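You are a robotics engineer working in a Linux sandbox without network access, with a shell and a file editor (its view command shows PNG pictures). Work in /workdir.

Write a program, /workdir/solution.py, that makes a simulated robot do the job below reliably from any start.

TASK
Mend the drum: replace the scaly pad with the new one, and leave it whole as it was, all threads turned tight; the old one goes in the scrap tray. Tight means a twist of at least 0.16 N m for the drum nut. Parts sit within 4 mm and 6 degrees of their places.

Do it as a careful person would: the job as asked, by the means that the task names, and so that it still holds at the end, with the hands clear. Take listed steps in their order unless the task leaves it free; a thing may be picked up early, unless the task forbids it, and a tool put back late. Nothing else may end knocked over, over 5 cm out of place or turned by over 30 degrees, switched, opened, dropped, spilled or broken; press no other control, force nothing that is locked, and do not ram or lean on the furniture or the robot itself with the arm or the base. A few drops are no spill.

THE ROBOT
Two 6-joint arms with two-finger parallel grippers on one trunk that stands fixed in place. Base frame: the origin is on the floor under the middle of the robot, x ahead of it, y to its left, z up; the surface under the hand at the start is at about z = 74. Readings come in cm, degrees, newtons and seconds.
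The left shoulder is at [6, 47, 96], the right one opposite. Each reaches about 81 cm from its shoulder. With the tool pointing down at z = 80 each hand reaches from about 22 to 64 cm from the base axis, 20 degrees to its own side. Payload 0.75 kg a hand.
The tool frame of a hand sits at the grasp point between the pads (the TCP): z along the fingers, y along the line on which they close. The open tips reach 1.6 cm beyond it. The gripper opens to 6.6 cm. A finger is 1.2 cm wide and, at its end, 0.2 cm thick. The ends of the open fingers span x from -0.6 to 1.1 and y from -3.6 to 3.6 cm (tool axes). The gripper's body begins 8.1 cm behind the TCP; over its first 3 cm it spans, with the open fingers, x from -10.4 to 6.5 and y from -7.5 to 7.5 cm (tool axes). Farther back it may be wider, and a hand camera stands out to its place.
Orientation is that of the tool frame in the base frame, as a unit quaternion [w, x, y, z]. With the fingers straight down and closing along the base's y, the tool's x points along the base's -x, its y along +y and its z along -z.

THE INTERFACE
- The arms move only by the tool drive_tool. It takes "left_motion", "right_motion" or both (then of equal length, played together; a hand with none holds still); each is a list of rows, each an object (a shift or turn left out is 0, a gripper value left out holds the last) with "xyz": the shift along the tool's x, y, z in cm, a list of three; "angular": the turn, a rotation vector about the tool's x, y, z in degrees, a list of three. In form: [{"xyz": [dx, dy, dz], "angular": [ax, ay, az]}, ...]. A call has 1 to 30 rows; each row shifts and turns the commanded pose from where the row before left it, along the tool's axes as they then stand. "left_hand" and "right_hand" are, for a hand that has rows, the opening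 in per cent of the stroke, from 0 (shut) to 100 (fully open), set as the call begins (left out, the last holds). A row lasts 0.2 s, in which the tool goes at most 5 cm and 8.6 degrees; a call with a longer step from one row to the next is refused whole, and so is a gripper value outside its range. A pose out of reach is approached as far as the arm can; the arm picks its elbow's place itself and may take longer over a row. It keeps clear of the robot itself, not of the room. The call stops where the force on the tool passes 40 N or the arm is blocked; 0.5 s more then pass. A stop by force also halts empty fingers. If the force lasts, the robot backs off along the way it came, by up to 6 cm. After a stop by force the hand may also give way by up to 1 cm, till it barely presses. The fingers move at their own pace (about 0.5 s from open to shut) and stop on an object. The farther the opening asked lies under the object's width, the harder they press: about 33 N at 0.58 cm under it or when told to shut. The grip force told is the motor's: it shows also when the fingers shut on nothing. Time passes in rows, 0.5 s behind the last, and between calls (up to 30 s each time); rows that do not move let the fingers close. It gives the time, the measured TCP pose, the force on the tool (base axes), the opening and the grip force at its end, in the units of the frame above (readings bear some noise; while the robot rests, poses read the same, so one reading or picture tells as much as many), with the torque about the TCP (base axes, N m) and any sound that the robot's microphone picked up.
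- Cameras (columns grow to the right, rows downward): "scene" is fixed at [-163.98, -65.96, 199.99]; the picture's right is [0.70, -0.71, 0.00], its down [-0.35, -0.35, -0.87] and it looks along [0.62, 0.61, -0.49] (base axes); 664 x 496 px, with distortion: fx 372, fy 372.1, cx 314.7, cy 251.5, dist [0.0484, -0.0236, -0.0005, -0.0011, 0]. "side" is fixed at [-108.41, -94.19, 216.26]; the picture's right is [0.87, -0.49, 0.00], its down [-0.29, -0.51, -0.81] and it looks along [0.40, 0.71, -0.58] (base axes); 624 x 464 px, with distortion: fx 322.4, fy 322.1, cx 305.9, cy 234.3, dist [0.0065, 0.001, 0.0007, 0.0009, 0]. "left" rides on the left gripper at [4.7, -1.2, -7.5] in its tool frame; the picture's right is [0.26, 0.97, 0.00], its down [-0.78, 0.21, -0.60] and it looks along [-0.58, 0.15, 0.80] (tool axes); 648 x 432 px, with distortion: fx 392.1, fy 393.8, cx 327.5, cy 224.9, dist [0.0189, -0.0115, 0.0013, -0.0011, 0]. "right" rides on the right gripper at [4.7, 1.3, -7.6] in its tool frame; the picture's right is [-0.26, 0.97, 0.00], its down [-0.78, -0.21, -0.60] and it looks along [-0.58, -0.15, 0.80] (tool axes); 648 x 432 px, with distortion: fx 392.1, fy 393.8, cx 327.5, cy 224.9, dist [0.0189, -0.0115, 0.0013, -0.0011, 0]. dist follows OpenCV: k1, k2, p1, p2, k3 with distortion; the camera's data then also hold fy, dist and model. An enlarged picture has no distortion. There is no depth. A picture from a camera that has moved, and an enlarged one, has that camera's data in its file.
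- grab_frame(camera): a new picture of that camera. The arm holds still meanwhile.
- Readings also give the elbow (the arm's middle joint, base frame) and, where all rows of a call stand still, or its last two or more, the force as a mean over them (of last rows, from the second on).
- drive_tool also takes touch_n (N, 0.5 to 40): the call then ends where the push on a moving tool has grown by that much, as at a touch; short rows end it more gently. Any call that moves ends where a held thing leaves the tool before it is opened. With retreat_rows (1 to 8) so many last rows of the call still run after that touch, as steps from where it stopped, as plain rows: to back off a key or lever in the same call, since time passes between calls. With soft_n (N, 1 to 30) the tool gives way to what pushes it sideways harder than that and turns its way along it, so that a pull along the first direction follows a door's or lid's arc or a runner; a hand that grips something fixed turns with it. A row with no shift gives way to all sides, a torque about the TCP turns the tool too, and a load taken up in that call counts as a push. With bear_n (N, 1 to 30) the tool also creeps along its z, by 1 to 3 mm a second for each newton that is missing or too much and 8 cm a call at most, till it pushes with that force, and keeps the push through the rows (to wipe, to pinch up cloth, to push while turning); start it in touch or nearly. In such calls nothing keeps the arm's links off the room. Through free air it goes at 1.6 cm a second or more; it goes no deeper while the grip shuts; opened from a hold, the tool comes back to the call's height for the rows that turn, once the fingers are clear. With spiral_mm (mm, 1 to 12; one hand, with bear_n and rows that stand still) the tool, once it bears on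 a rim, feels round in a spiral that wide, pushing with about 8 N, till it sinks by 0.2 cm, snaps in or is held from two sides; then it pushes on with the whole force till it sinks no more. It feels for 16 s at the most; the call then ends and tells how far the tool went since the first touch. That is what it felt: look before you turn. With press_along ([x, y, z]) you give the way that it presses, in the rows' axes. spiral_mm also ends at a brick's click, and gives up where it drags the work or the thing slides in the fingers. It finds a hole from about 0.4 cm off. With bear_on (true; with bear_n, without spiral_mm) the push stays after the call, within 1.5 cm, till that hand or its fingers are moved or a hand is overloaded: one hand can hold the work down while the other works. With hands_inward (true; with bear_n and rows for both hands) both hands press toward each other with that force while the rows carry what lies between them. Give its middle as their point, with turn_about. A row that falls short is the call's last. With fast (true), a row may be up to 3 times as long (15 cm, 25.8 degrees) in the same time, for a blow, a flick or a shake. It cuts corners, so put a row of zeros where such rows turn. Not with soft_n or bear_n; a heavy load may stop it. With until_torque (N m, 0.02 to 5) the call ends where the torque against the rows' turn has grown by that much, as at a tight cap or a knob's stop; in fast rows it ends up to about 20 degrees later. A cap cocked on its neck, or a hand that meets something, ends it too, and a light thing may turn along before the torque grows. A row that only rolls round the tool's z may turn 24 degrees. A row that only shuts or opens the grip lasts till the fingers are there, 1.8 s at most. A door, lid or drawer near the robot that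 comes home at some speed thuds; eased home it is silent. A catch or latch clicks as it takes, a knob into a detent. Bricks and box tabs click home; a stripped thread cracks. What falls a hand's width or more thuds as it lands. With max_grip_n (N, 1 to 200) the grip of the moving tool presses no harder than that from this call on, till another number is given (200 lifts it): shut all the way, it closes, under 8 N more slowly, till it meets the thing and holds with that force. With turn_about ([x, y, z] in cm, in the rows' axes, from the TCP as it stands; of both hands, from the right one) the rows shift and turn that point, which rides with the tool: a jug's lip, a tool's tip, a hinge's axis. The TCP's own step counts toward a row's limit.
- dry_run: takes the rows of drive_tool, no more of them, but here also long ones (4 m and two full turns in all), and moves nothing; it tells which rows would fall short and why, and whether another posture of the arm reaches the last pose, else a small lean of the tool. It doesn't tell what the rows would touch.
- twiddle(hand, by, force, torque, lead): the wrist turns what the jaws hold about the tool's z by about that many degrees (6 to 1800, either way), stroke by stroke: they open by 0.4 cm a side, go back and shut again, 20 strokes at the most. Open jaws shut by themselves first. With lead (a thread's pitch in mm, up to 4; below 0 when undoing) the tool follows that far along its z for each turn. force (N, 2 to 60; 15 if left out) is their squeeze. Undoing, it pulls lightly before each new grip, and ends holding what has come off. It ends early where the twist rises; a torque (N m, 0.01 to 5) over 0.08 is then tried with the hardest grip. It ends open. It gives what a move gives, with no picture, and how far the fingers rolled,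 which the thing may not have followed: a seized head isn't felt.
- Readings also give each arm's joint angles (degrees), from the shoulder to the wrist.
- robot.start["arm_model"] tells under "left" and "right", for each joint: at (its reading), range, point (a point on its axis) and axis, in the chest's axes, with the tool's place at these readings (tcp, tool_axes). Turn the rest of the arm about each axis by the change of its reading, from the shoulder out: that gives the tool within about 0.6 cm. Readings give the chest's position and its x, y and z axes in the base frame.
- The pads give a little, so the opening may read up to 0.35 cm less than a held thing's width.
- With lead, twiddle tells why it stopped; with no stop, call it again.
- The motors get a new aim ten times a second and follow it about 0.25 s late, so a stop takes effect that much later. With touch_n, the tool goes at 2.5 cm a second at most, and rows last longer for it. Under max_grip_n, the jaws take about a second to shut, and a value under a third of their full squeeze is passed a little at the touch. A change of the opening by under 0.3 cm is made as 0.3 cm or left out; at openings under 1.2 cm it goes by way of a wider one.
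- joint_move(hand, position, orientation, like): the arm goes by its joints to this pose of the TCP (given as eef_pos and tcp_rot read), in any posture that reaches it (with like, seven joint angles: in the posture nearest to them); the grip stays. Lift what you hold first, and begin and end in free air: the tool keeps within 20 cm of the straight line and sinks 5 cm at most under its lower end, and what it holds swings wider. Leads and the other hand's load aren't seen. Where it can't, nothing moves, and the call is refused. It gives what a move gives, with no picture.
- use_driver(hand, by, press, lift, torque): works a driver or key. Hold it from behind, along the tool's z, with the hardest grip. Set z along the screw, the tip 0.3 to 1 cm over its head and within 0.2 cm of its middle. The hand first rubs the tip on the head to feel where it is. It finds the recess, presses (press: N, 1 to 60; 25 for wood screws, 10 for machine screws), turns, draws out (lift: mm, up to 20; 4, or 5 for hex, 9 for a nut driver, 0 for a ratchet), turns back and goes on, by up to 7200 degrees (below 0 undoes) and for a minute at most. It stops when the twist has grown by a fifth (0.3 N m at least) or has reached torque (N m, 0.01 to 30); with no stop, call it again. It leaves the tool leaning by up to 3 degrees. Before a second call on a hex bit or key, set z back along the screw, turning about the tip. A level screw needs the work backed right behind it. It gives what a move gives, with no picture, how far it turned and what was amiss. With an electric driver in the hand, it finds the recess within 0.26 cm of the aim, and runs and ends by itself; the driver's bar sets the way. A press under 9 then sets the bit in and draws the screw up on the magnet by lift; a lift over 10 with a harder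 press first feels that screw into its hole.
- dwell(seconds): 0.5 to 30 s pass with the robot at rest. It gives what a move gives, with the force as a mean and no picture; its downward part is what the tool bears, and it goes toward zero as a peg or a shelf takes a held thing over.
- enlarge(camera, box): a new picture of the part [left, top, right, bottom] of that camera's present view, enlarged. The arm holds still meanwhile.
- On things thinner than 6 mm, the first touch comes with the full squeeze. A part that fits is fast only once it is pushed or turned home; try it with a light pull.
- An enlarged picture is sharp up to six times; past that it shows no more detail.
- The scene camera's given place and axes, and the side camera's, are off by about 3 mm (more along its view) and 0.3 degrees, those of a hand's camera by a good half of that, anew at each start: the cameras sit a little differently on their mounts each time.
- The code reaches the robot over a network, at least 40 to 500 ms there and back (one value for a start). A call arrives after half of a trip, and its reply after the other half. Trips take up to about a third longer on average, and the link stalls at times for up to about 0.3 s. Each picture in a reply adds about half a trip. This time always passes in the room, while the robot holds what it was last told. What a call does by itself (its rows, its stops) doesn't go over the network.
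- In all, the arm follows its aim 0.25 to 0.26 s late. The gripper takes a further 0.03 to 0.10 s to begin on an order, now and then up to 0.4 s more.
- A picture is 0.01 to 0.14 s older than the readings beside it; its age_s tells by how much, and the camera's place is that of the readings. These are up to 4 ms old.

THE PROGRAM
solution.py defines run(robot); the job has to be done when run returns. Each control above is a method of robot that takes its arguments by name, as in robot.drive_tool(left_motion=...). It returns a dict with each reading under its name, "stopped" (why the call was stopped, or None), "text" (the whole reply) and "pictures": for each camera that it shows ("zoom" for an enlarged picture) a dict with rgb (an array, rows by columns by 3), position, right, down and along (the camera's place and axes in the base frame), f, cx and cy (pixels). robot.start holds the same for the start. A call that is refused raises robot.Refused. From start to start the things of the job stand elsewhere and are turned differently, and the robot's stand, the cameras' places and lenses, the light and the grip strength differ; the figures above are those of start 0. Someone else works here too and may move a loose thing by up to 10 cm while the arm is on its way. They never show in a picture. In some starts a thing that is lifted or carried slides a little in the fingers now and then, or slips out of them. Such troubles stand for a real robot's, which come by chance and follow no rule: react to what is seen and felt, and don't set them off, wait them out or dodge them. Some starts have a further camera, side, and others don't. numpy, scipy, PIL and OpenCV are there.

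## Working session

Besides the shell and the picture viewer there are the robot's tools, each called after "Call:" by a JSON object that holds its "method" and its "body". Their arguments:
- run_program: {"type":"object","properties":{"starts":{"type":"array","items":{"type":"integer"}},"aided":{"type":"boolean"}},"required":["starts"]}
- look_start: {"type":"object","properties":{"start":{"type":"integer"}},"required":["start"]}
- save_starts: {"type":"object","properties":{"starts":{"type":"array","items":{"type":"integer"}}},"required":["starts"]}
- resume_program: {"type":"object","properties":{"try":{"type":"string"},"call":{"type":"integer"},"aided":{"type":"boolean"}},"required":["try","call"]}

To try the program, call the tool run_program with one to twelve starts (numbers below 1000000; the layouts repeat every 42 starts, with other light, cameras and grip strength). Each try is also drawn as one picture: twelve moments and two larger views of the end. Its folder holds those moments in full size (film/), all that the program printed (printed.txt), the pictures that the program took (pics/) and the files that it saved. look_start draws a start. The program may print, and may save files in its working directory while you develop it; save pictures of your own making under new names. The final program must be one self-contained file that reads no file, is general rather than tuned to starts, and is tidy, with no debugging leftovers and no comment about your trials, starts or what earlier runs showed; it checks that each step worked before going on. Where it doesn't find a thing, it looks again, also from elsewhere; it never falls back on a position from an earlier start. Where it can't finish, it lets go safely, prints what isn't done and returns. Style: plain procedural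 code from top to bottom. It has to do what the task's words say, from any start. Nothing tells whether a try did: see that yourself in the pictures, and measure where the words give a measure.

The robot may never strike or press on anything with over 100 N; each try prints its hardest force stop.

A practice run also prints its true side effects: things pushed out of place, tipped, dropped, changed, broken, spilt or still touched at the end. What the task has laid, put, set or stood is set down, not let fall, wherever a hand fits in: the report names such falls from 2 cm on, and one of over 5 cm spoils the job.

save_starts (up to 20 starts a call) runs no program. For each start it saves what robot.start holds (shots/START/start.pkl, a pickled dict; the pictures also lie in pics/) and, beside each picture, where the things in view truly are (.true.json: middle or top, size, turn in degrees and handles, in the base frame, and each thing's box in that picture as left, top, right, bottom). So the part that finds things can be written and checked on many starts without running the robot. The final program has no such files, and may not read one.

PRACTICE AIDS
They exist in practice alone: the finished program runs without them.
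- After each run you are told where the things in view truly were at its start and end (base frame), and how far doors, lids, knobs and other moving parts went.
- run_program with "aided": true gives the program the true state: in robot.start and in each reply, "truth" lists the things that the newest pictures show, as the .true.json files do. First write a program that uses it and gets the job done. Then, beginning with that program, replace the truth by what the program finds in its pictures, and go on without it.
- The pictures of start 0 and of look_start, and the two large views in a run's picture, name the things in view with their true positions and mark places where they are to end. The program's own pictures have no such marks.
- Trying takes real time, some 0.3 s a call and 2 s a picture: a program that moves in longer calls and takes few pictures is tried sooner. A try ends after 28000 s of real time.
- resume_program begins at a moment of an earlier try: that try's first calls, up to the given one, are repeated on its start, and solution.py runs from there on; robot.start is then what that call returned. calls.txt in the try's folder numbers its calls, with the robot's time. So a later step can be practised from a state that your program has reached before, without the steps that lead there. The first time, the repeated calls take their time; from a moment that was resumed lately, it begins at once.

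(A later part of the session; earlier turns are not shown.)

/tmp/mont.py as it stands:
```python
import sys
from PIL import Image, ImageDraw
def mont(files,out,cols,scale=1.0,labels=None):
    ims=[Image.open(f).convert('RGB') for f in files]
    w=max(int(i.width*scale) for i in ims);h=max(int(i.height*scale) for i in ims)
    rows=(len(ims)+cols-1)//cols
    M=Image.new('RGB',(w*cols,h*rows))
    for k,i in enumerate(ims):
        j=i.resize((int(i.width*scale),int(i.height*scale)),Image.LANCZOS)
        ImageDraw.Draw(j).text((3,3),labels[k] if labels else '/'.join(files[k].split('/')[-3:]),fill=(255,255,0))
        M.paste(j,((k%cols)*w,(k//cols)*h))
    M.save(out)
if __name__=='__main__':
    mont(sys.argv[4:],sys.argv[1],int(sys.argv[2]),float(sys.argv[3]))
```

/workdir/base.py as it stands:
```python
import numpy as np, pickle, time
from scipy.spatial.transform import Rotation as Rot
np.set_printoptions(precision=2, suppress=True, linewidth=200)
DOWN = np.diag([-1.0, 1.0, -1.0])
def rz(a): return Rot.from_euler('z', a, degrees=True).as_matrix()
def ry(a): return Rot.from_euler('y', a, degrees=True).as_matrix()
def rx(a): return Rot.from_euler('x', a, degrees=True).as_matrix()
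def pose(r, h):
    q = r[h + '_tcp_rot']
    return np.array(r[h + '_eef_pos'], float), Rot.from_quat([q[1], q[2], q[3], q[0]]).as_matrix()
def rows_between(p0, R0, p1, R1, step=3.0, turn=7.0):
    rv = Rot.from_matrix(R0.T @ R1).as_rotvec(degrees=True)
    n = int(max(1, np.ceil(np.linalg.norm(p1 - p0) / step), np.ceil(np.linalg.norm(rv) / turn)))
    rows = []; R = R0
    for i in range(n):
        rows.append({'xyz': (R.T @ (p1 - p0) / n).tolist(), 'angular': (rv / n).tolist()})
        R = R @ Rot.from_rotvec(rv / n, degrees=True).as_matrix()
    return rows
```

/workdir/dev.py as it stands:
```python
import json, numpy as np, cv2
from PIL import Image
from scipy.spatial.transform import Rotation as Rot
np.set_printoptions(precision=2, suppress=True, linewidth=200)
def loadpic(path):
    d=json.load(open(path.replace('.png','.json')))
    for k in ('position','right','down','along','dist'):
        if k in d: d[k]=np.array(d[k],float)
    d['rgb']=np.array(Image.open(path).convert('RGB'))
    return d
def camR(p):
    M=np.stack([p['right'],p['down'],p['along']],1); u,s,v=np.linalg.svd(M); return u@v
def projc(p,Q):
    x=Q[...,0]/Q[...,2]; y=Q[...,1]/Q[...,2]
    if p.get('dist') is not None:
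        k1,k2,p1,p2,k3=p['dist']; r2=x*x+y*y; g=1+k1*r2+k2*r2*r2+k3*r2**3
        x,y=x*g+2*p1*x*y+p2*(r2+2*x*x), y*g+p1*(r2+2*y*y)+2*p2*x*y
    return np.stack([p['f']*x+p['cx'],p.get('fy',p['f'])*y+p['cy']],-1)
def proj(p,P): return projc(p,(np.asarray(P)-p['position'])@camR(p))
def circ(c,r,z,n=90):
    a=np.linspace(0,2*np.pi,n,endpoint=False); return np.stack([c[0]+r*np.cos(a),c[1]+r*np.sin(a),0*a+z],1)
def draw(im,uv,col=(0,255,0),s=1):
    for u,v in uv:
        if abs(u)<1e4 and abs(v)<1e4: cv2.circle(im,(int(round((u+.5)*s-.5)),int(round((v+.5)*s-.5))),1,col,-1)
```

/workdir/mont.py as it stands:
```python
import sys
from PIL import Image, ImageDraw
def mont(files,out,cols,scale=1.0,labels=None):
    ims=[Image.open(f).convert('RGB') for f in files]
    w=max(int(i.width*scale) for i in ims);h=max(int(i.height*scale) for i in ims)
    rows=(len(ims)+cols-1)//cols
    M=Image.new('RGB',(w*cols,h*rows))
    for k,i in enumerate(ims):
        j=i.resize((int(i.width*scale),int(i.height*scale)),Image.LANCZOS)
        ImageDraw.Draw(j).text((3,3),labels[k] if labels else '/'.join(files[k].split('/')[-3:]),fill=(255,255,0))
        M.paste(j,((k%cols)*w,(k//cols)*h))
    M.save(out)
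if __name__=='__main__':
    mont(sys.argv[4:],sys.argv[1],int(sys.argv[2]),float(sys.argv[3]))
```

View /workdir/tmp/m.png

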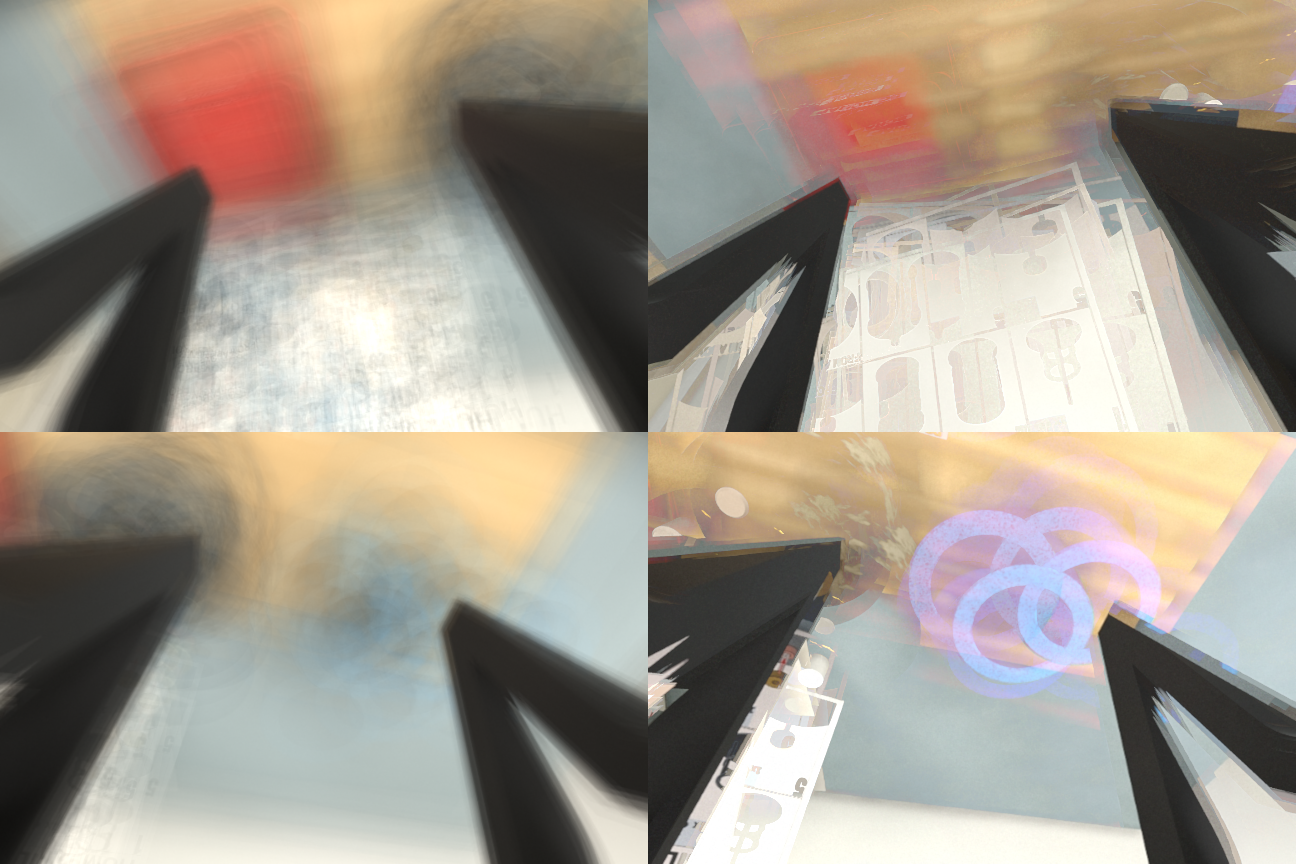

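```bash
cd /workdir; cat >> base.py <<'E'
class Log:
    def __init__(s, robot):
        s.robot = robot; s.n = 0; s.items = []; s.start = robot.start; s.Refused = robot.Refused; s.r = robot.start
        s.items.append((0, 'start', {}, {k: v for k, v in robot.start.items() if k != 'pictures'}))
    def __getattr__(s, name):
        f = getattr(s.robot, name)
        def g(**k):
            s.n += 1
            r = f(**k)
            if 'left_eef_pos' in r: s.r = r
            s.items.append((s.n, name, k, {a: b for a, b in r.items() if a != 'pictures'}))
            pickle.dump(s.items, open('log.pkl', 'wb'))
            return r
        return g
E
cat > exp1.py <<'E'
def run(robot):
    robot = Log(robot)
    def go(h, p, R, **k):
        p0, R0 = pose(robot.r, h)
        rows = rows_between(p0, R0, np.array(p, float), R)
        while rows:
            r = robot.drive_tool(**{h + '_motion': rows[:30]}, **k); rows = rows[30:]
        r = robot.dwell(seconds=0.5)
        p1, R1 = pose(r, h)
        print(robot.n, 'go', h, np.array(p), '->', p1 - p, Rot.from_matrix(R1 @ R.T).as_rotvec(degrees=True), r['stopped'], r[h + '_ft_force'], r[h+'_joint angles'])
    T = {t['name']: t for t in robot.r['truth']}
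    c = np.array(T['end wheel']['centre']) * [1, 1, 0]
    go('left', [28, 28, 110], DOWN)
    h = 'right'
    for h, sg in (('right', 1), ('left', -1)):
        for d, yaw, pitch in [([0, 0, 104], 0, 0), ([-4, 0, 104], 0, 0), ([-2, 0, 99], 0, 0), ([-2, 0, 99], 45, 0), ([0, -2, 99], 90, 0), ([-2, 0, 99], 45, 0), ([-2, 0, 99], 0, 0), ([-2, 2, 99], -45, 0), ([-2, 0, 99], 0, 0),
                          ([-6, 0, 100], 0, -20), ([-6, -6, 100], 45, -20), ([-8, -8, 94], 45, -50), ([-6, -6, 106], 45, 0)]:
            go(h, c + np.array(d) * [1, sg, 1], rz(yaw * sg) @ ry(pitch) @ DOWN)
            robot.grab_frame(camera=h)
        go(h, [28, -28 * sg, 110], DOWN)
E
cat base.py exp1.py > solution.py
```

```text
(no output)
```

Call:
{"method": "run_program", "body": {"starts": [1,3], "aided": true}}

```text
start 1: the program ran to its end; ended at 83 s after 84 calls; force stops 0; side effects: none; picture: runs/004_start1/film.png
truly, at the start (base frame, cm): new pad middle [35.4, 11.8, 81.2], turned -90.0 degrees; end wheel middle [36.5, -6.0, 90.0], turned -90.0 degrees; thrust collar middle [36.5, -6.0, 91.9], turned -90.0 degrees; drum nut middle [36.5, -6.0, 93.1], turned -90.0 degrees; axle bush middle [36.5, -6.0, 95.0], turned -90.0 degrees; scaly pad middle [36.5, -6.0, 83.4], turned -90.0 degrees; scrap top [36.0, -32.5, 75.6], turned -90.0 degrees; drum cage middle [36.5, -6.0, 85.5], turned -90.0 degrees; drum kit board middle [32.0, -6.0, 75.5], turned -90.0 degrees; scrap tray middle [36.0, -32.5, 76.9], turned -90.0 degrees
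truly, at the end (base frame, cm): new pad middle [35.4, 11.8, 81.2], turned -90.0 degrees; end wheel middle [36.5, -6.0, 90.0], turned -90.0 degrees; thrust collar middle [36.5, -6.0, 91.9], turned -90.0 degrees; drum nut middle [36.5, -6.0, 93.1], turned -90.0 degrees; axle bush middle [36.5, -6.0, 95.0], turned -90.0 degrees; scaly pad middle [36.5, -6.0, 83.4], turned -90.0 degrees; scrap top [36.0, -32.5, 75.6], turned -90.0 degrees; scrap tray middle [36.0, -32.5, 76.9], turned -90.0 degrees; drum cage middle [36.5, -6.0, 85.5], turned -90.0 degrees; drum kit board middle [32.0, -6.0, 75.5], turned -90.0 degrees
5, 17.3, 0.0, 80.1, -19.1, 74.6, 69.6]
34 go right [ 30.5 -12.  100. ] -> [-0.12  0.02  0.08] [-0.04 -0.04 -0.74] None [2.1, 4.2, 1.0] [57.2, 1.6, 0.0, 101.8, -5.2, 57.2, 14.9]
37 go right [ 28.5 -14.   94. ] -> [ 0.27 -0.15  0.46] [ 0.65 -0.7   0.21] None [2.0, 1.6, 0.2] [61.6, -7.4, 0.0, 137.9, -90.6, 12.8, 101.0]
40 go right [ 30.5 -12.  106. ] -> [-0.31  0.17 -0.2 ] [-0.19  0.17  0.13] None [-2.9, -4.4, -2.7] [55.5, 13.6, 0.0, 72.5, 0.1, 94.2, 10.3]
43 go right [ 28 -28 110] -> [ 0.01  0.2  -0.06] [0.34 0.23 0.57] None [3.2, 2.7, 1.6] [40.8, -12.4, 0.0, 96.0, 0.4, 96.4, 40.2]
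45 go left [ 36.5  -6.  104. ] -> [-1.92  8.56  1.87] [-0.34 -0.23  0.11] None [-0.1, 0.0, 0.4] [57.3, 47.9, 0.0, 13.9, 0.0, 117.9, 57.3]
48 go left [ 32.5  -6.  104. ] -> [2.04 8.36 1.14] [0.34 0.11 0.  ] None [0.7, -2.0, -0.5] [57.4, 48.3, 0.0, 14.8, 0.0, 117.2, 57.3]
51 go left [34.5 -6.  99. ] -> [-0.17  8.14  6.4 ] [-0.23 -0.23  0.  ] None [-1.2, 2.6, 0.6] [57.7, 48.2, 0.0, 14.5, 0.0, 117.1, 57.6]
54 go left [34.5 -6.  99. ] -> [-0.14  7.93  6.04] [-0.13 -0.33 44.08] None [0.0, 1.0, 0.3] [57.9, 49.5, 0.0, 12.5, -0.2, 117.8, 56.8]
57 go left [36.5 -4.  99. ] -> [-2.02  5.31  4.38] [ 0.53 -0.18 82.2 ] None [1.7, -2.7, -0.1] [58.1, 50.7, 0.0, 13.7, -0.2, 116.2, 50.2]
60 go left [34.5 -6.  99. ] -> [-0.23  7.09  4.52] [ 0.17 -0.2  34.67] None [-0.9, 1.6, -0.1] [58.4, 50.4, 0.0, 14.0, -0.2, 115.8, 48.0]
63 go left [34.5 -6.  99. ] -> [-0.12  6.74  3.78] [  0.34   0.   -10.44] None [2.3, -2.1, -1.2] [58.6, 51.6, 0.0, 13.3, -0.3, 115.5, 48.0]
66 go left [34.5 -8.  99. ] -> [-0.23  8.59  3.62] [  0.42  -0.08 -53.95] None [0.4, -3.1, 0.1] [58.8, 51.6, 0.0, 13.6, -0.4, 115.0, 49.6]
69 go left [34.5 -6.  99. ] -> [-0.31  6.65  4.58] [-0.46 -0.8  -8.38] None [-0.4, 0.9, -0.2] [58.8, 51.0, 0.0, 12.7, -0.3, 115.5, 50.2]
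72 go left [ 30.5  -6.  100. ] -> [-0.37 -0.06  0.11] [ 0.31  0.3  -0.41] None [-0.7, 6.0, -1.8] [71.8, 51.8, 0.0, 20.6, -19.0, 100.7, 66.6]
75 go left [ 30.5   0.  100. ] -> [-0.06  0.06 -1.03] [0.47 0.27 0.43] None [2.1, -6.4, 1.5] [65.1, 22.2, 0.0, 74.9, -7.5, 64.8, 22.6]
78 go left [28.5  2.  94. ] -> [0.72 0.28 0.34] [-0.16 -0.63  0.3 ] None [2.1, -3.2, -0.5] [70.2, 10.9, 0.0, 114.3, -70.8, 20.9, 86.1]
81 go left [ 30.5   0.  106. ] -> [-0.86  0.09  0.47] [-0.72  0.05 -0.65] None [-2.0, 3.4, -0.4] [63.1, 46.3, 0.0, 15.9, 0.4, 117.3, 17.6]
84 go left [ 28  28 110] -> [ 0.22 -0.16 -0.02] [-0.46  0.34 -0.46] None [1.4, -1.1, 1.0] [40.4, -12.2, 0.0, 95.8, 0.6, 96.3, 40.0]

start 3: the program ran to its end; ended at 96 s after 84 calls; force stops 0; side effects: none; picture: runs/004_start3/film.png
truly, at the start (base frame, cm): new pad middle [41.5, 21.0, 81.2], turned -139.0 degrees; end wheel middle [41.5, 4.0, 90.0], turned -90.0 degrees; thrust collar middle [41.5, 4.0, 91.9], turned -90.0 degrees; drum nut middle [41.5, 4.0, 93.1], turned -90.0 degrees; axle bush middle [41.5, 4.0, 95.0], turned -90.0 degrees; scaly pad middle [41.5, 4.0, 83.4], turned -90.0 degrees; scrap top [41.0, -22.5, 75.6], turned -90.0 degrees; drum cage middle [41.5, 4.0, 85.5], turned -90.0 degrees; drum kit board middle [37.0, 4.0, 75.5], turned -90.0 degrees; scrap tray middle [41.0, -22.5, 76.9], turned -90.0 degrees
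truly, at the end (base frame, cm): new pad middle [41.5, 21.0, 81.2], turned -139.0 degrees; end wheel middle [41.5, 4.0, 90.0], turned -90.0 degrees; thrust collar middle [41.5, 4.0, 91.9], turned -90.0 degrees; drum nut middle [41.5, 4.0, 93.1], turned -90.0 degrees; axle bush middle [41.5, 4.0, 95.0], turned -90.0 degrees; scaly pad middle [41.5, 4.0, 83.4], turned -90.0 degrees; scrap top [41.0, -22.5, 75.6], turned -90.0 degrees; drum cage middle [41.5, 4.0, 85.5], turned -90.0 degrees; drum kit board middle [37.0, 4.0, 75.5], turned -90.0 degrees; scrap tray middle [41.0, -22.5, 76.9], turned -90.0 degrees; drum leaflet middle [71.3, -21.0, 87.3], turned -106.0 degrees
, -19.1, 107.6, 58.5]
34 go right [ 35.5  -2.  100. ] -> [-0.04  5.58 -2.57] [ -5.22  -0.03 -44.64] None [7.6, 16.6, 7.3] [65.9, 61.0, 0.0, 7.5, -19.1, 107.1, 58.4]
37 go right [33.5 -4.  94. ] -> [2.01 7.66 3.42] [-16.74  28.39 -44.34] None [8.0, 16.7, 7.7] [65.9, 61.0, 0.0, 7.5, -19.1, 106.8, 58.1]
40 go right [ 35.5  -2.  106. ] -> [ 0.03  5.02 -8.85] [  0.56 -15.72 -37.02] None [7.1, 14.1, 4.0] [64.7, 60.7, 0.0, 7.9, -16.2, 108.3, 51.3]
43 go right [ 28 -28 110] -> [  7.51  30.94 -12.63] [ -5.4  -14.49   7.7 ] None [5.3, 14.2, 3.2] [64.6, 60.5, 0.0, 8.0, -16.1, 108.4, 51.2]
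45 go left [ 41.5   4.  104. ] -> [1.14 5.18 2.32] [ 0.   -1.15  4.01] None [-5.8, 18.2, 8.7] [46.2, 46.9, 0.0, 15.0, -1.0, 117.4, 49.7]
48 go left [ 37.5   4.  104. ] -> [5.11 5.11 2.24] [-0.23 -1.38  4.81] None [0.1, 15.4, 12.2] [46.3, 44.6, 0.0, 19.6, -1.0, 114.7, 50.6]
51 go left [39.5  4.  99. ] -> [3.1  5.11 7.24] [-0.11 -1.38  4.81] None [-0.7, 16.7, 12.7] [46.4, 44.6, 0.0, 19.7, -1.0, 114.7, 50.7]
54 go left [39.5  4.  99. ] -> [3.1  5.1  7.24] [-0.65 -1.27 49.81] None [-0.6, 17.7, 12.2] [46.4, 44.6, 0.0, 19.7, -1.1, 114.7, 50.7]
57 go left [41.5  6.  99. ] -> [1.09 3.1  7.24] [-1.28 -1.09 94.81] None [-1.4, 16.3, 12.2] [46.4, 44.6, 0.0, 19.8, -1.1, 114.6, 50.7]
60 go left [39.5  4.  99. ] -> [3.09 5.1  7.24] [-0.7  -1.38 49.93] None [-1.2, 17.6, 11.8] [46.4, 44.5, 0.0, 19.8, -1.1, 114.6, 50.7]
63 go left [39.5  4.  99. ] -> [3.09 5.1  7.24] [-0.11 -1.49  4.93] None [-0.6, 17.6, 11.8] [46.4, 44.5, 0.0, 19.8, -1.1, 114.6, 50.7]
66 go left [39.5  2.  99. ] -> [3.09 7.1  7.24] [  0.47  -1.45 -40.07] None [-1.7, 18.4, 11.5] [46.4, 44.5, 0.0, 19.9, -1.1, 114.6, 50.8]
69 go left [39.5  4.  99. ] -> [3.09 5.1  7.24] [-0.11 -1.49  4.93] None [-1.3, 17.9, 11.2] [46.4, 44.5, 0.0, 19.9, -1.1, 114.6, 50.8]
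72 go left [ 35.5   4.  100. ] -> [7.08 5.09 6.24] [-0.97 18.5   4.86] None [-1.3, 17.9, 12.2] [46.4, 44.5, 0.0, 19.9, -1.1, 114.6, 50.8]
75 go left [ 35.5  10.  100. ] -> [ 7.08 -0.91  6.24] [ 6.38 18.02 49.45] None [-2.4, 18.7, 11.9] [46.4, 44.5, 0.0, 19.9, -1.2, 114.6, 50.8]
78 go left [33.5 12.  94. ] -> [ 9.08 -2.91 12.24] [16.97 47.03 46.76] None [-1.9, 18.7, 12.0] [46.4, 44.5, 0.0, 19.9, -1.2, 114.5, 50.8]
81 go left [ 35.5  10.  106. ] -> [ 6.85 -0.04 -0.04] [-0.04 -1.63 43.51] None [3.6, 16.1, 11.5] [46.1, 39.1, 0.0, 30.6, -1.5, 109.7, 44.0]
84 go left [ 28  28 110] -> [ 12.7  -16.76  -4.32] [ 0.92 -1.03 -2.52] None [5.2, 13.3, 9.5] [46.4, 31.3, 0.0, 45.1, -1.3, 103.7, 43.6]
```

```bash
cd /workdir; head -14 runs/004_start3/printed.txt; python3 - <<'E'
import pickle
L=pickle.load(open('runs/004_start3/log.pkl','rb'))
for n,name,k,r in L:
    if n in (3,6,9,12,15,18,33,42,44,47,50):
        print(n,name,[l for l in r['text'].split('\n') if not any(l.startswith(x) for x in ('left_','right_','chest','clock'))])
print([k for k in L[3][3]])
E
```

```text
2 go left [ 28  28 110] -> [-0.07 -0.27 -0.02] [-0.11 -0.11  0.11] None [1.4, -3.1, 1.8] [41.3, -12.4, 0.0, 96.0, 0.0, 96.3, 41.3]
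4 go right [ 41.5   4.  104. ] -> [-8.12 -6.73  2.98] [0.   0.23 0.46] None [0.0, 0.4, -0.2] [58.2, 46.8, 0.0, 13.9, 0.2, 119.5, 57.9]
7 go right [ 37.5   4.  104. ] -> [-4.1  -6.77  2.89] [-0.11  0.34  0.46] None [-0.9, 0.1, 1.0] [58.2, 46.8, 0.0, 13.9, 0.2, 119.5, 57.9]
10 go right [39.5  4.  99. ] -> [-5.98 -6.62  7.64] [0.   0.23 0.46] None [0.0, 0.2, 1.0] [58.1, 47.0, 0.0, 14.0, 0.3, 119.1, 57.8]
13 go right [39.5  4.  99. ] -> [-5.66 -6.31  5.91] [ -1.46   0.16 -43.16] None [3.9, 4.8, 0.9] [58.1, 47.2, 0.0, 17.4, 0.0, 116.8, 56.2]
16 go right [41.5  2.  99. ] -> [-7.53 -4.26  6.49] [ -0.36   0.   -84.96] None [0.4, 2.1, 0.6] [57.9, 47.7, 0.0, 15.2, 0.2, 117.5, 52.9]
19 go right [39.5  4.  99. ] -> [-5.32 -6.11  5.61] [ -0.83   0.16 -38.69] None [2.7, 4.1, 1.7] [57.9, 47.5, 0.0, 17.5, 0.0, 115.9, 51.5]
22 go right [39.5  4.  99. ] -> [-5.35 -6.14  5.79] [-0.69  0.34  6.42] None [-1.6, -2.3, -2.1] [57.9, 47.7, 0.0, 16.7, 0.0, 116.4, 51.4]
25 go right [39.5  6.  99. ] -> [-5.32 -8.11  5.99] [-0.41  0.55 50.84] None [-0.5, -1.7, -0.1] [57.9, 49.2, 0.0, 13.2, 0.1, 118.2, 52.0]
28 go right [39.5  4.  99. ] -> [-5.24 -5.96  5.81] [-0.34  0.23  5.39] None [-1.0, -2.2, 0.6] [57.8, 49.8, 0.0, 12.5, 0.2, 118.2, 52.5]
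31 go right [ 35.5   4.  100. ] -> [-0.08 -0.53 -2.58] [-4.79  2.15  0.09] None [9.8, 20.0, 9.6] [65.9, 61.1, 0.0, 7.2, -19.1, 107.6, 58.5]
34 go right [ 35.5  -2.  100. ] -> [-0.04  5.58 -2.57] [ -5.22  -0.03 -44.64] None [7.6, 16.6, 7.3] [65.9, 61.0, 0.0, 7.5, -19.1, 107.1, 58.4]
37 go right [33.5 -4.  94. ] -> [2.01 7.66 3.42] [-16.74  28.39 -44.34] None [8.0, 16.7, 7.7] [65.9, 61.0, 0.0, 7.5, -19.1, 106.8, 58.1]
40 go right [ 35.5  -2.  106. ] -> [ 0.03  5.02 -8.85] [  0.56 -15.72 -37.02] None [7.1, 14.1, 4.0] [64.7, 60.7, 0.0, 7.9, -16.2, 108.3, 51.3]
3 drive_tool ['right hand out of reach, approached as far as the arm can: row 3 (row 3: the arm is stretched; short by 0.4 cm and 0.0 degrees)', "right joints allow a turn about the tool's z of: [110.0, -230.0]"]
6 drive_tool ['right hand out of reach, approached as far as the arm can: row 1 (row 1: the arm is stretched; short by 2.7 cm and 0.0 degrees)', "right joints allow a turn about the tool's z of: [110.0, -230.0]"]
9 drive_tool ['right hand out of reach, approached as far as the arm can: row 1 (row 1: the arm is stretched; short by 2.0 cm and 0.0 degrees)', "right joints allow a turn about the tool's z of: [110.0, -230.0]"]
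12 drive_tool ['right hand out of reach, approached as far as the arm can: row 1 (row 1: the arm is stretched; short by 1.2 cm and 5.0 degrees)', "right joints allow a turn about the tool's z of: [120.0, -230.0]"]
15 drive_tool ['right hand out of reach, approached as far as the arm can: row 1 (row 1: the arm is stretched; short by 0.5 cm and 3.0 degrees)', "right joints allow a turn about the tool's z of: [120.0, -220.0]"]
18 drive_tool ['right hand out of reach, approached as far as the arm can: row 1 (row 1: the arm is stretched; short by 1.5 cm and 5.0 degrees)', "right joints allow a turn about the tool's z of: [120.0, -220.0]"]
33 drive_tool ['right hand out of reach, approached as far as the arm can: row 1 (row 1: joint 3 at its end (1 is at the shoulder); short by 0.9 cm and 6.0 degrees)', "right joints allow a turn about the tool's z of: [110.0, -230.0]"]
42 drive_tool ['right hand out of reach, approached as far as the arm can: row 1 (row 1: joint 3 at its end (1 is at the shoulder); short by 2.7 cm and 1.0 degrees)', "right joints allow a turn about the tool's z of: [120.0, -220.0]"]
44 drive_tool ['left hand out of reach, approached as far as the arm can: row 10 (row 10: the arm is stretched; short by 2.7 cm and 0.0 degrees)', "left joints allow a turn about the tool's z of: [40.0, -70.0]"]
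47 drive_tool ['left hand out of reach, approached as far as the arm can: row 1 (row 1: the arm would meet the other arm; short by 1.5 cm and 1.0 degrees)', "left joints allow a turn about the tool's z of: [30.0, -70.0]"]
50 drive_tool ['left hand out of reach, approached as far as the arm can: row 1 (row 1: the arm would meet the other arm; short by 2.4 cm and 1.0 degrees)', "left joints allow a turn about the tool's z of: [30.0, -70.0]"]
['stopped', 'text', 'clock', 'left_eef_pos', 'left_tcp_rot', 'left_ft_force', 'left_wrist_torque', 'left_opening', 'left_grip_force', 'left_joint angles', 'left_elbow', 'right_eef_pos', 'right_tcp_rot', 'right_ft_force', 'right_wrist_torque', 'right_opening', 'right_grip_force', 'right_joint angles', 'right_elbow', 'right hand out of reach, approached as far as the arm can', "right joints allow a turn about the tool's z of", 'chest position', 'chest axes', 'truth']
```

View /workdir/runs/004_start3/film.png

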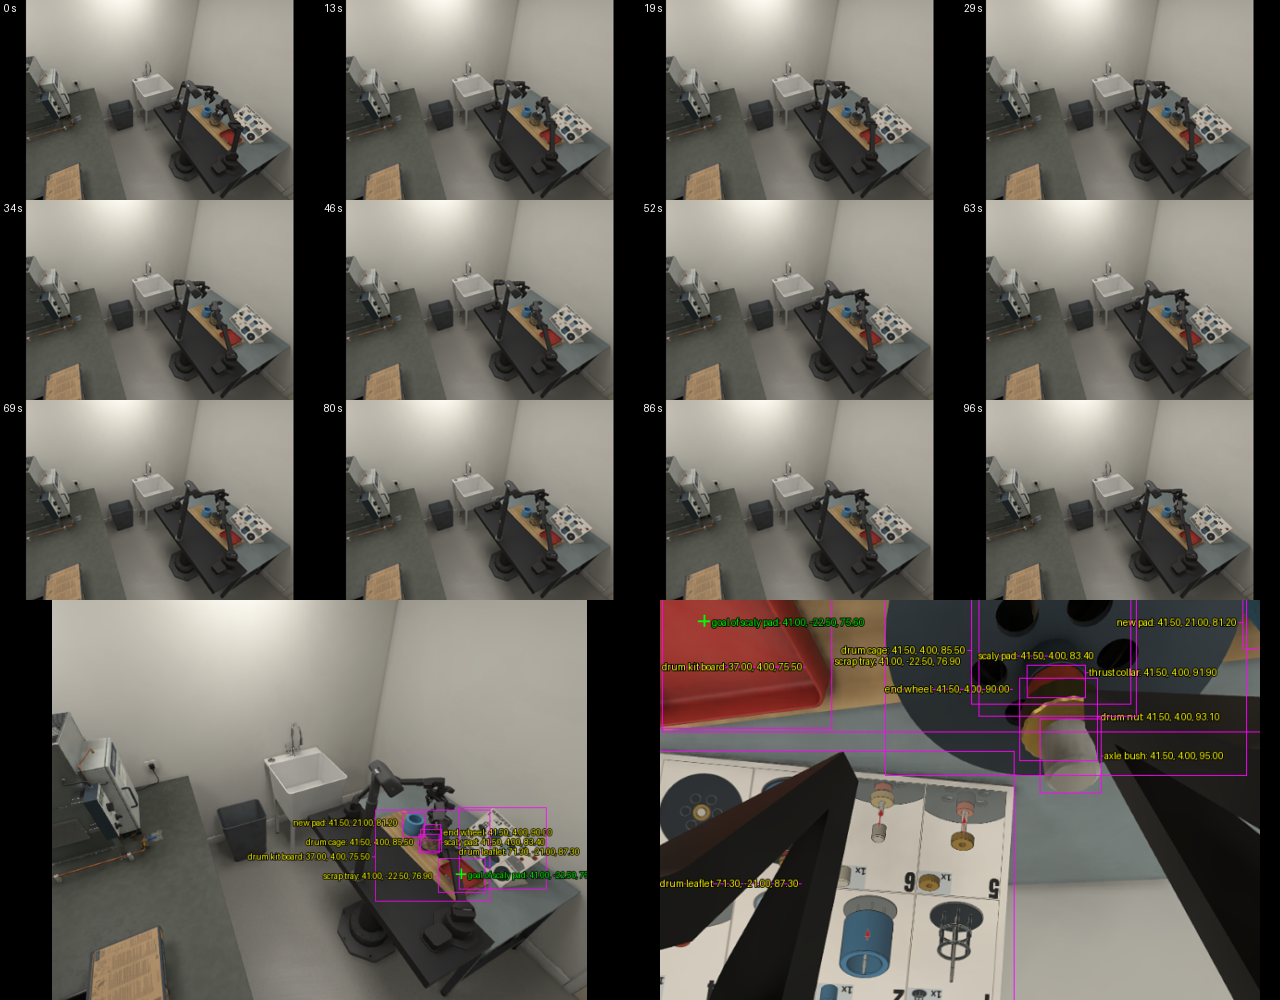

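```bash
cd /workdir; python3 mont.py tmp/m.png 4 0.75 $(ls runs/004_start1/pics/*_right.png | grep -v 000_ | head -12); cat > kin.py <<'E'
import numpy as np
from scipy.spatial.transform import Rotation as Rot
def fk(model, q, chest=np.array([0,0,96.])):
    R=np.eye(3); t=np.zeros(3); axes=[]; pts=[]
    for a,p,q0,qq in zip(model['axis'],model['point'],model['at'],q):
        a=np.array(a,float); p=np.array(p,float)
        if not a.any():
            continue
        a/=np.linalg.norm(a)
        axes.append(R@a); pts.append(R@p+t+chest)
        Q=Rot.from_rotvec(a*np.radians(qq-q0)).as_matrix()
        t=t+R@(p-Q@p); R=R@Q
    return R@np.array(model['tcp'])+t+chest, R@np.array(model['tool_axes']).T, np.array(axes), np.array(pts)
E
python3 - <<'E'
import pickle
from kin import *
from base import pose
L=pickle.load(open('runs/004_start1/log.pkl','rb'))
M=L[0][3]['arm_model']
for n,name,k,r in L[1:45:4]:
    if 'right_eef_pos' in r:
        p,R,_,_=fk(M['right'],r['right_joint angles']); P,RR=pose(r,'right')
        print(n,p-P,Rot.from_matrix(R@RR.T).as_rotvec(degrees=True), r['right_joint angles'])
E
```

```text
1 [ 0.04 -0.02 -0.01] [-0.04  0.05 -0.1 ] [50.2, 9.3, 0.0, 66.1, 0.0, 106.0, 49.8]
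9 [ 0.01 -0.02 -0.05] [-0.    0.    0.03] [55.3, 28.6, 0.0, 60.8, -0.3, 89.7, 55.8]
13 [-0.01 -0.   -0.05] [-0.09 -0.02 -0.06] [55.3, 29.4, 0.0, 60.8, 0.0, 90.0, 10.8]
21 [ 0.03  0.02 -0.01] [-0.03 -0.1  -0.09] [55.3, 29.3, 0.0, 60.8, 0.0, 89.8, 55.0]
25 [-0.   -0.01 -0.05] [ 0.01  0.04 -0.05] [56.3, 33.1, 0.0, 54.0, 0.1, 92.2, 101.7]
33 [ 0.02  0.01 -0.02] [-0.04 -0.12  0.01] [57.2, 1.7, 0.0, 101.7, -5.4, 57.2, 15.0]
37 [ 0.02 -0.03 -0.04] [-0.14 -0.06 -0.07] [61.6, -7.4, 0.0, 137.9, -90.6, 12.8, 101.0]
```

View /workdir/tmp/m.png

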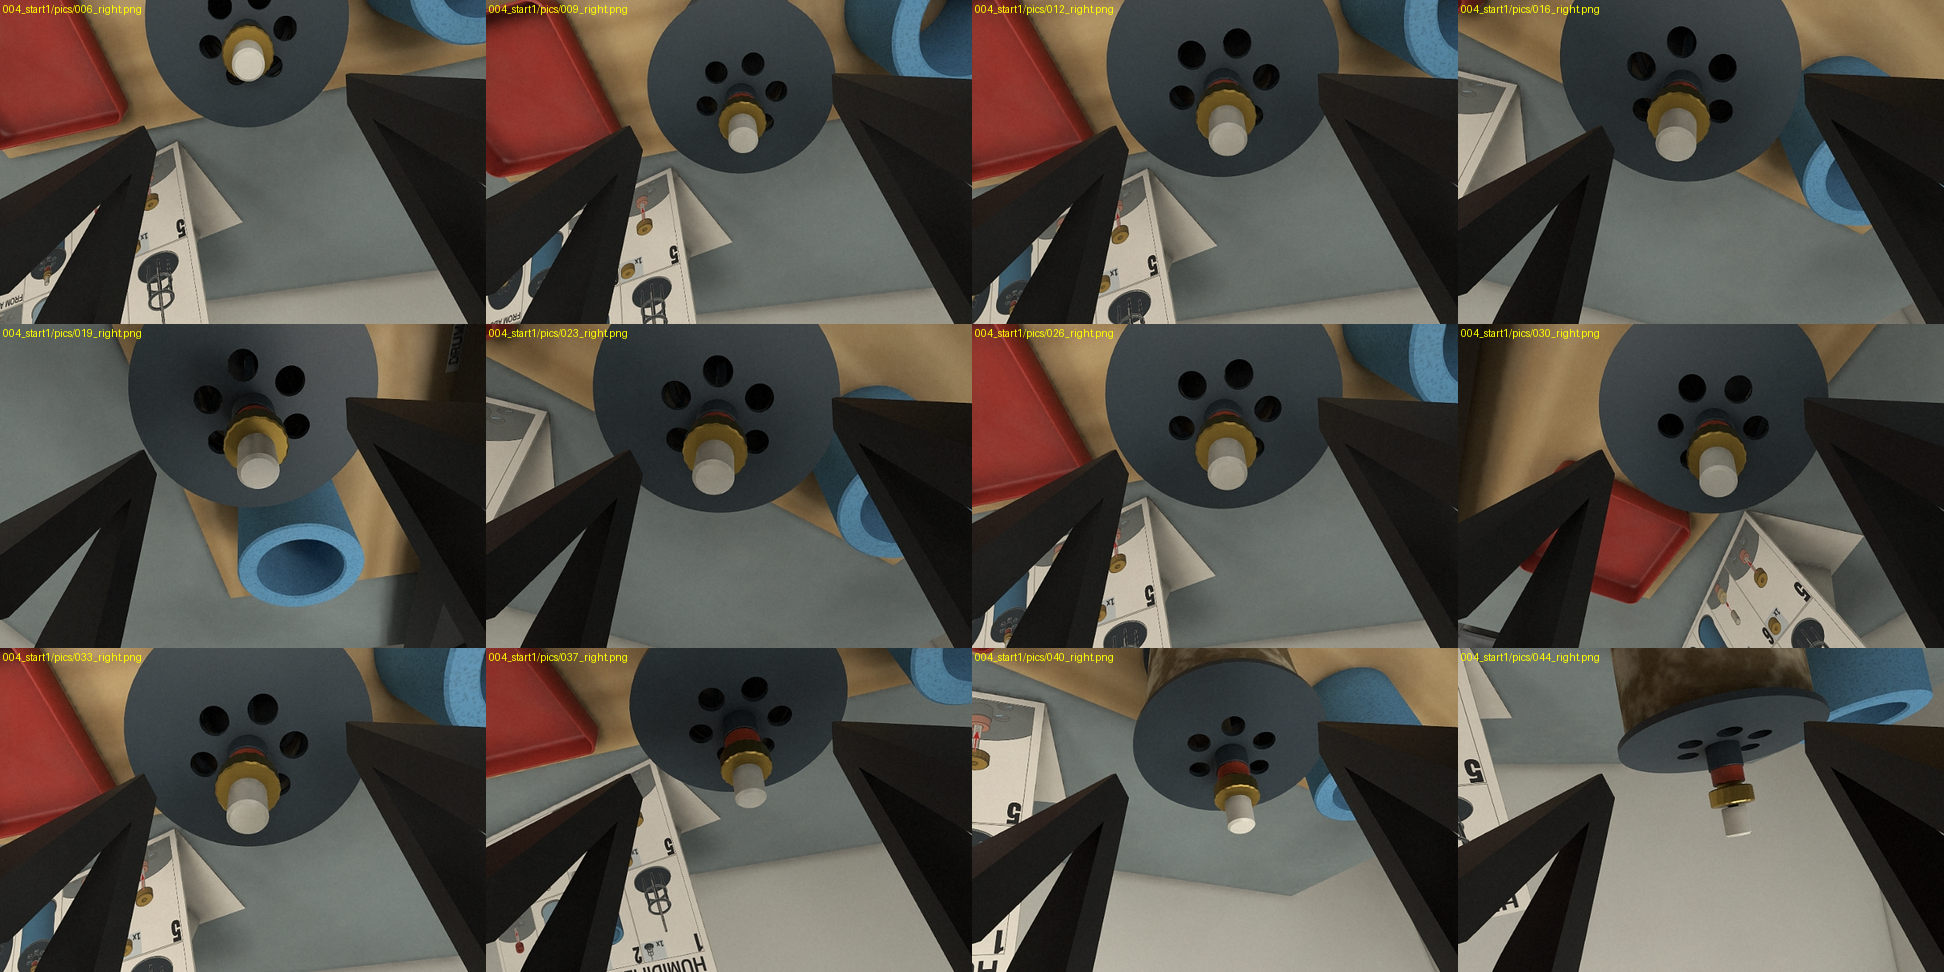

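```bash
cd /workdir; cat > bund.py <<'E'
from dev import *
import glob, pickle
from scipy.optimize import least_squares
from scipy.ndimage import map_coordinates, gaussian_filter1d
def hidden(P,C,solids):
    D=C-P; out=np.zeros(len(P),bool)
    for (r,z0,z1) in solids:
        r-=.03; z0+=.02; z1-=.02
        a=(D[:,:2]**2).sum(1); b=(P[:,:2]*D[:,:2]).sum(1); c=(P[:,:2]**2).sum(1)-r*r
        disc=b*b-a*c; s=np.sqrt(np.maximum(disc,0)); t0=(-b-s)/a; t1=(-b+s)/a
        u0=(z0-P[:,2])/D[:,2]; u1=(z1-P[:,2])/D[:,2]
        lo=np.maximum(np.maximum(t0,np.minimum(u0,u1)),0); hi=np.minimum(np.minimum(t1,np.maximum(u0,u1)),1)
        out|=(disc>0)&(lo<hi)
    return out
G0=dict(rw=6.8,zw=89.8,tw=.4,rh=.75,dh=2.9,rb=.85,zb=95.95,rhub=1.2,rc=1.1,rn=1.5,rbt=.75)
def model(g,C):
    P=[];T=[];lab=[]
    def ring(c,r,z,n,l,side=0):
        a=np.linspace(0,2*np.pi,n,endpoint=False); e=np.stack([np.cos(a),np.sin(a),0*a],1)
        p=e*r+[c[0],c[1],z]; P.append(p); T.append(np.stack([-np.sin(a),np.cos(a),0*a],1)); lab.extend([l]*n)
        S.append(np.ones(n,bool) if side==0 else side*((C-p)*e).sum(1)>0)
    def sil(r,z0,z1,n,l):
        d=np.hypot(*C[:2]); a0=np.arctan2(C[1],C[0]); da=np.arccos(min(1,r/d))
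        for s in (-1,1):
            z=np.linspace(z0,z1,n); P.append(np.stack([0*z+r*np.cos(a0+s*da),0*z+r*np.sin(a0+s*da),z],1)); T.append(np.tile([0,0,1.],(n,1))); lab.extend([l]*n); S.append(np.ones(n,bool)*(d>2*r))
    S=[]
    ring([0,0],g['rw'],g['zw'],120,'far',-1); ring([0,0],g['rw'],g['zw']-g['tw'],120,'near',1)
    for k in range(6):
        a=np.radians(60*k+g.get('ph',30)); ring([g['dh']*np.cos(a),g['dh']*np.sin(a)],g['rh'],g['zw'],16,'hole')
    sil(g['rb'],94.4,95.6,8,'bush'); ring([0,0],g['rbt'],g['zb'],24,'btop',-1)
    sil(g['rc'],91.6,92.2,4,'col'); sil(g['rn'],92.7,93.5,5,'nut')
    return np.vstack(P),np.vstack(T),np.array(lab),np.concatenate(S)
def solids(g): return [(g['rw'],g['zw']-g['tw'],g['zw']),(1.2,g['zw'],91.4),(1.1,91.4,92.4),(1.5,92.4,93.8),(.85,94,95.9)]
def search(img,uv,nrm,w):
    s=np.arange(-w-2,w+2.01,.5); tan=nrm[:,::-1]*[1,-1]; prof=0
    for o in (-1.5,0,1.5):
        X=uv[:,None,:]+s[None,:,None]*nrm[:,None,:]+o*tan[:,None,:]
        prof=prof+cv2.remap(img,X[...,0].astype(np.float32),X[...,1].astype(np.float32),cv2.INTER_LINEAR,borderMode=cv2.BORDER_REPLICATE)/3
    g=np.linalg.norm(gaussian_filter1d(prof,1.6,axis=1,order=1),axis=2)*2
    gw=g*np.exp(-.5*(s/(w*.8))**2); gw[:,:3]=0; gw[:,-3:]=0
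    k=gw.argmax(1); i=np.arange(len(k)); a,b,c=g[i,k-1],g[i,k],g[i,k+1]
    off=np.clip(.5*(a-c)/np.minimum(a-2*b+c,-1e-9),-1,1)
    return s[k]+.5*off,b
def fingermask(h):
    A=np.array([np.array(Image.open(f'shots/{s}/pics/000_{h}.png').convert('L')) for s in range(40)]).astype(float)
    m=(np.median(A,0)<45).astype(np.uint8); m[:80]=0
    return cv2.dilate(m,np.ones((35,35),np.uint8))>0
def campose(p,x,c):
    R=Rot.from_rotvec(x[3:],degrees=True).as_matrix()
    piv=np.array([0,0,93.])
    return R@camR(p), R@(p['position']-c-piv)+piv+x[:3]
def measure(p,x,c,g,w,fm):
    R,C=campose(p,x,c); P,T,lab,S=model(g,C)
    uv=projc(p,(P-C)@R); t=projc(p,(P+.01*T-C)@R)-uv; t/=np.linalg.norm(t,axis=1)[:,None]; n=t[:,::-1]*[1,-1]
    H,W=p['rgb'].shape[:2]
    ok=S&~hidden(P,C,solids(g))&(uv[:,0]>3)&(uv[:,0]<W-4)&(uv[:,1]>3)&(uv[:,1]<H-4)
    if fm is not None: ok[ok]&=~fm[uv[ok,1].astype(int),uv[ok,0].astype(int)]
    d,st=search(p['rgb'].astype(np.float32),uv,n,w)
    ok&=st>1.2
    return np.where(ok)[0],(uv+d[:,None]*n)[ok],n[ok],lab[ok]
def resid(p,x,c,g,m):
    R,C=campose(p,x,c); P=model(g,C)[0][m[0]]
    return ((projc(p,(P-C)@R)-m[1])*m[2]).sum(1)
if __name__=='__main__':
    c=np.array([36.5,-6,0]); fm=fingermask('right')
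    fs=[f for f in sorted(glob.glob('runs/004_start1/pics/*_right.png')) if '000_' not in f]
    ps=[loadpic(f) for f in fs]; X=np.zeros((len(ps),6)); g=dict(G0)
    for i,p in enumerate(ps):
        for w in (25,18,12,8,6,4):
            m=measure(p,X[i],c,g,w,fm)
            X[i]=least_squares(lambda x:np.r_[resid(p,x,c,g,m),x[:3]*1,x[3:]*.3],X[i],loss='soft_l1',f_scale=w/5).x
    keys=['rw','zw','tw','rh','dh','rb','rc','rn','rbt']
    for w in (5,3,3):
        ms=[measure(p,X[i],c,g,w,fm) for i,p in enumerate(ps)]
        def f(v):
            gg=dict(g); gg.update(zip(keys,v[:len(keys)])); XX=v[len(keys):].reshape(-1,6)
            return np.concatenate([resid(p,XX[i],c,gg,ms[i]) for i,p in enumerate(ps)]+[XX[:,:3].ravel()*.1,[(gg['rw']-6.8)*100]])
        v=least_squares(f,np.r_[[g[k] for k in keys],X.ravel()],loss='cauchy',f_scale=.5,max_nfev=15).x
        g.update(zip(keys,v[:len(keys)])); X=v[len(keys):].reshape(-1,6)
        print({k:round(float(g[k]),3) for k in keys}, np.median(abs(f(v))))
    print(X)
    ims=[]
    for i in (1,2,10,11):
        p=ps[i]; im=cv2.resize((255*(p['rgb']/255)**.7).astype(np.uint8),None,fx=1.5,fy=1.5); R,C=campose(p,X[i],c); P=model(g,C)[0][ms[i][0]]
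        draw(im,projc(p,(P-C)@R),s=1.5); ims.append(im[:450,100:850])
    Image.fromarray(np.vstack([np.hstack(ims[:2]),np.hstack(ims[2:])])).save('tmp/m.png')
E
time python3 bund.py
```

```text
{'rw': 6.797, 'zw': 89.942, 'tw': 0.325, 'rh': 0.748, 'dh': 2.618, 'rb': 0.85, 'rc': 1.09, 'rn': 1.466, 'rbt': 0.831} 0.1392364930886349
{'rw': 6.8, 'zw': 89.966, 'tw': 0.367, 'rh': 0.784, 'dh': 2.603, 'rb': 0.85, 'rc': 1.117, 'rn': 1.466, 'rbt': 0.85} 0.07816057683972591
{'rw': 6.8, 'zw': 89.97, 'tw': 0.392, 'rh': 0.784, 'dh': 2.603, 'rb': 0.851, 'rc': 1.118, 'rn': 3351.356, 'rbt': 0.851} 0.07435950614974103
[[ 0.1   0.06 -0.22  0.52  0.31  1.84]
 [ 0.08  0.21 -0.23  0.51  0.41  1.79]
 [ 0.12  0.09 -0.23  0.53  0.35  1.71]
 [ 0.09  0.26 -0.23  0.53  0.49  1.69]
 [-0.07  0.27 -0.18  0.46  0.52  1.69]
 [ 0.08  0.24 -0.22  0.56  0.5   1.7 ]
 [ 0.12  0.09 -0.23  0.52  0.37  1.72]
 [ 0.1  -0.04 -0.26  0.44  0.29  1.78]
 [ 0.14  0.07 -0.25  0.54  0.37  1.73]
 [ 0.21  0.09 -0.24 -0.29  0.35  1.58]
 [ 0.1   0.38 -0.11  0.05 -0.01  1.48]
 [-0.01 -0.1  -0.    0.08 -1.86  0.97]
 [-0.18  0.48 -0.19  0.51  0.51  1.75]]/workdir/bund.py:23: RuntimeWarning: invalid value encountered in arccos
  d=np.hypot(*C[:2]); a0=np.arctan2(C[1],C[0]); da=np.arccos(min(1,r/d))

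real	0m23.662s
user	0m25.735s
sys	0m0.324s
```

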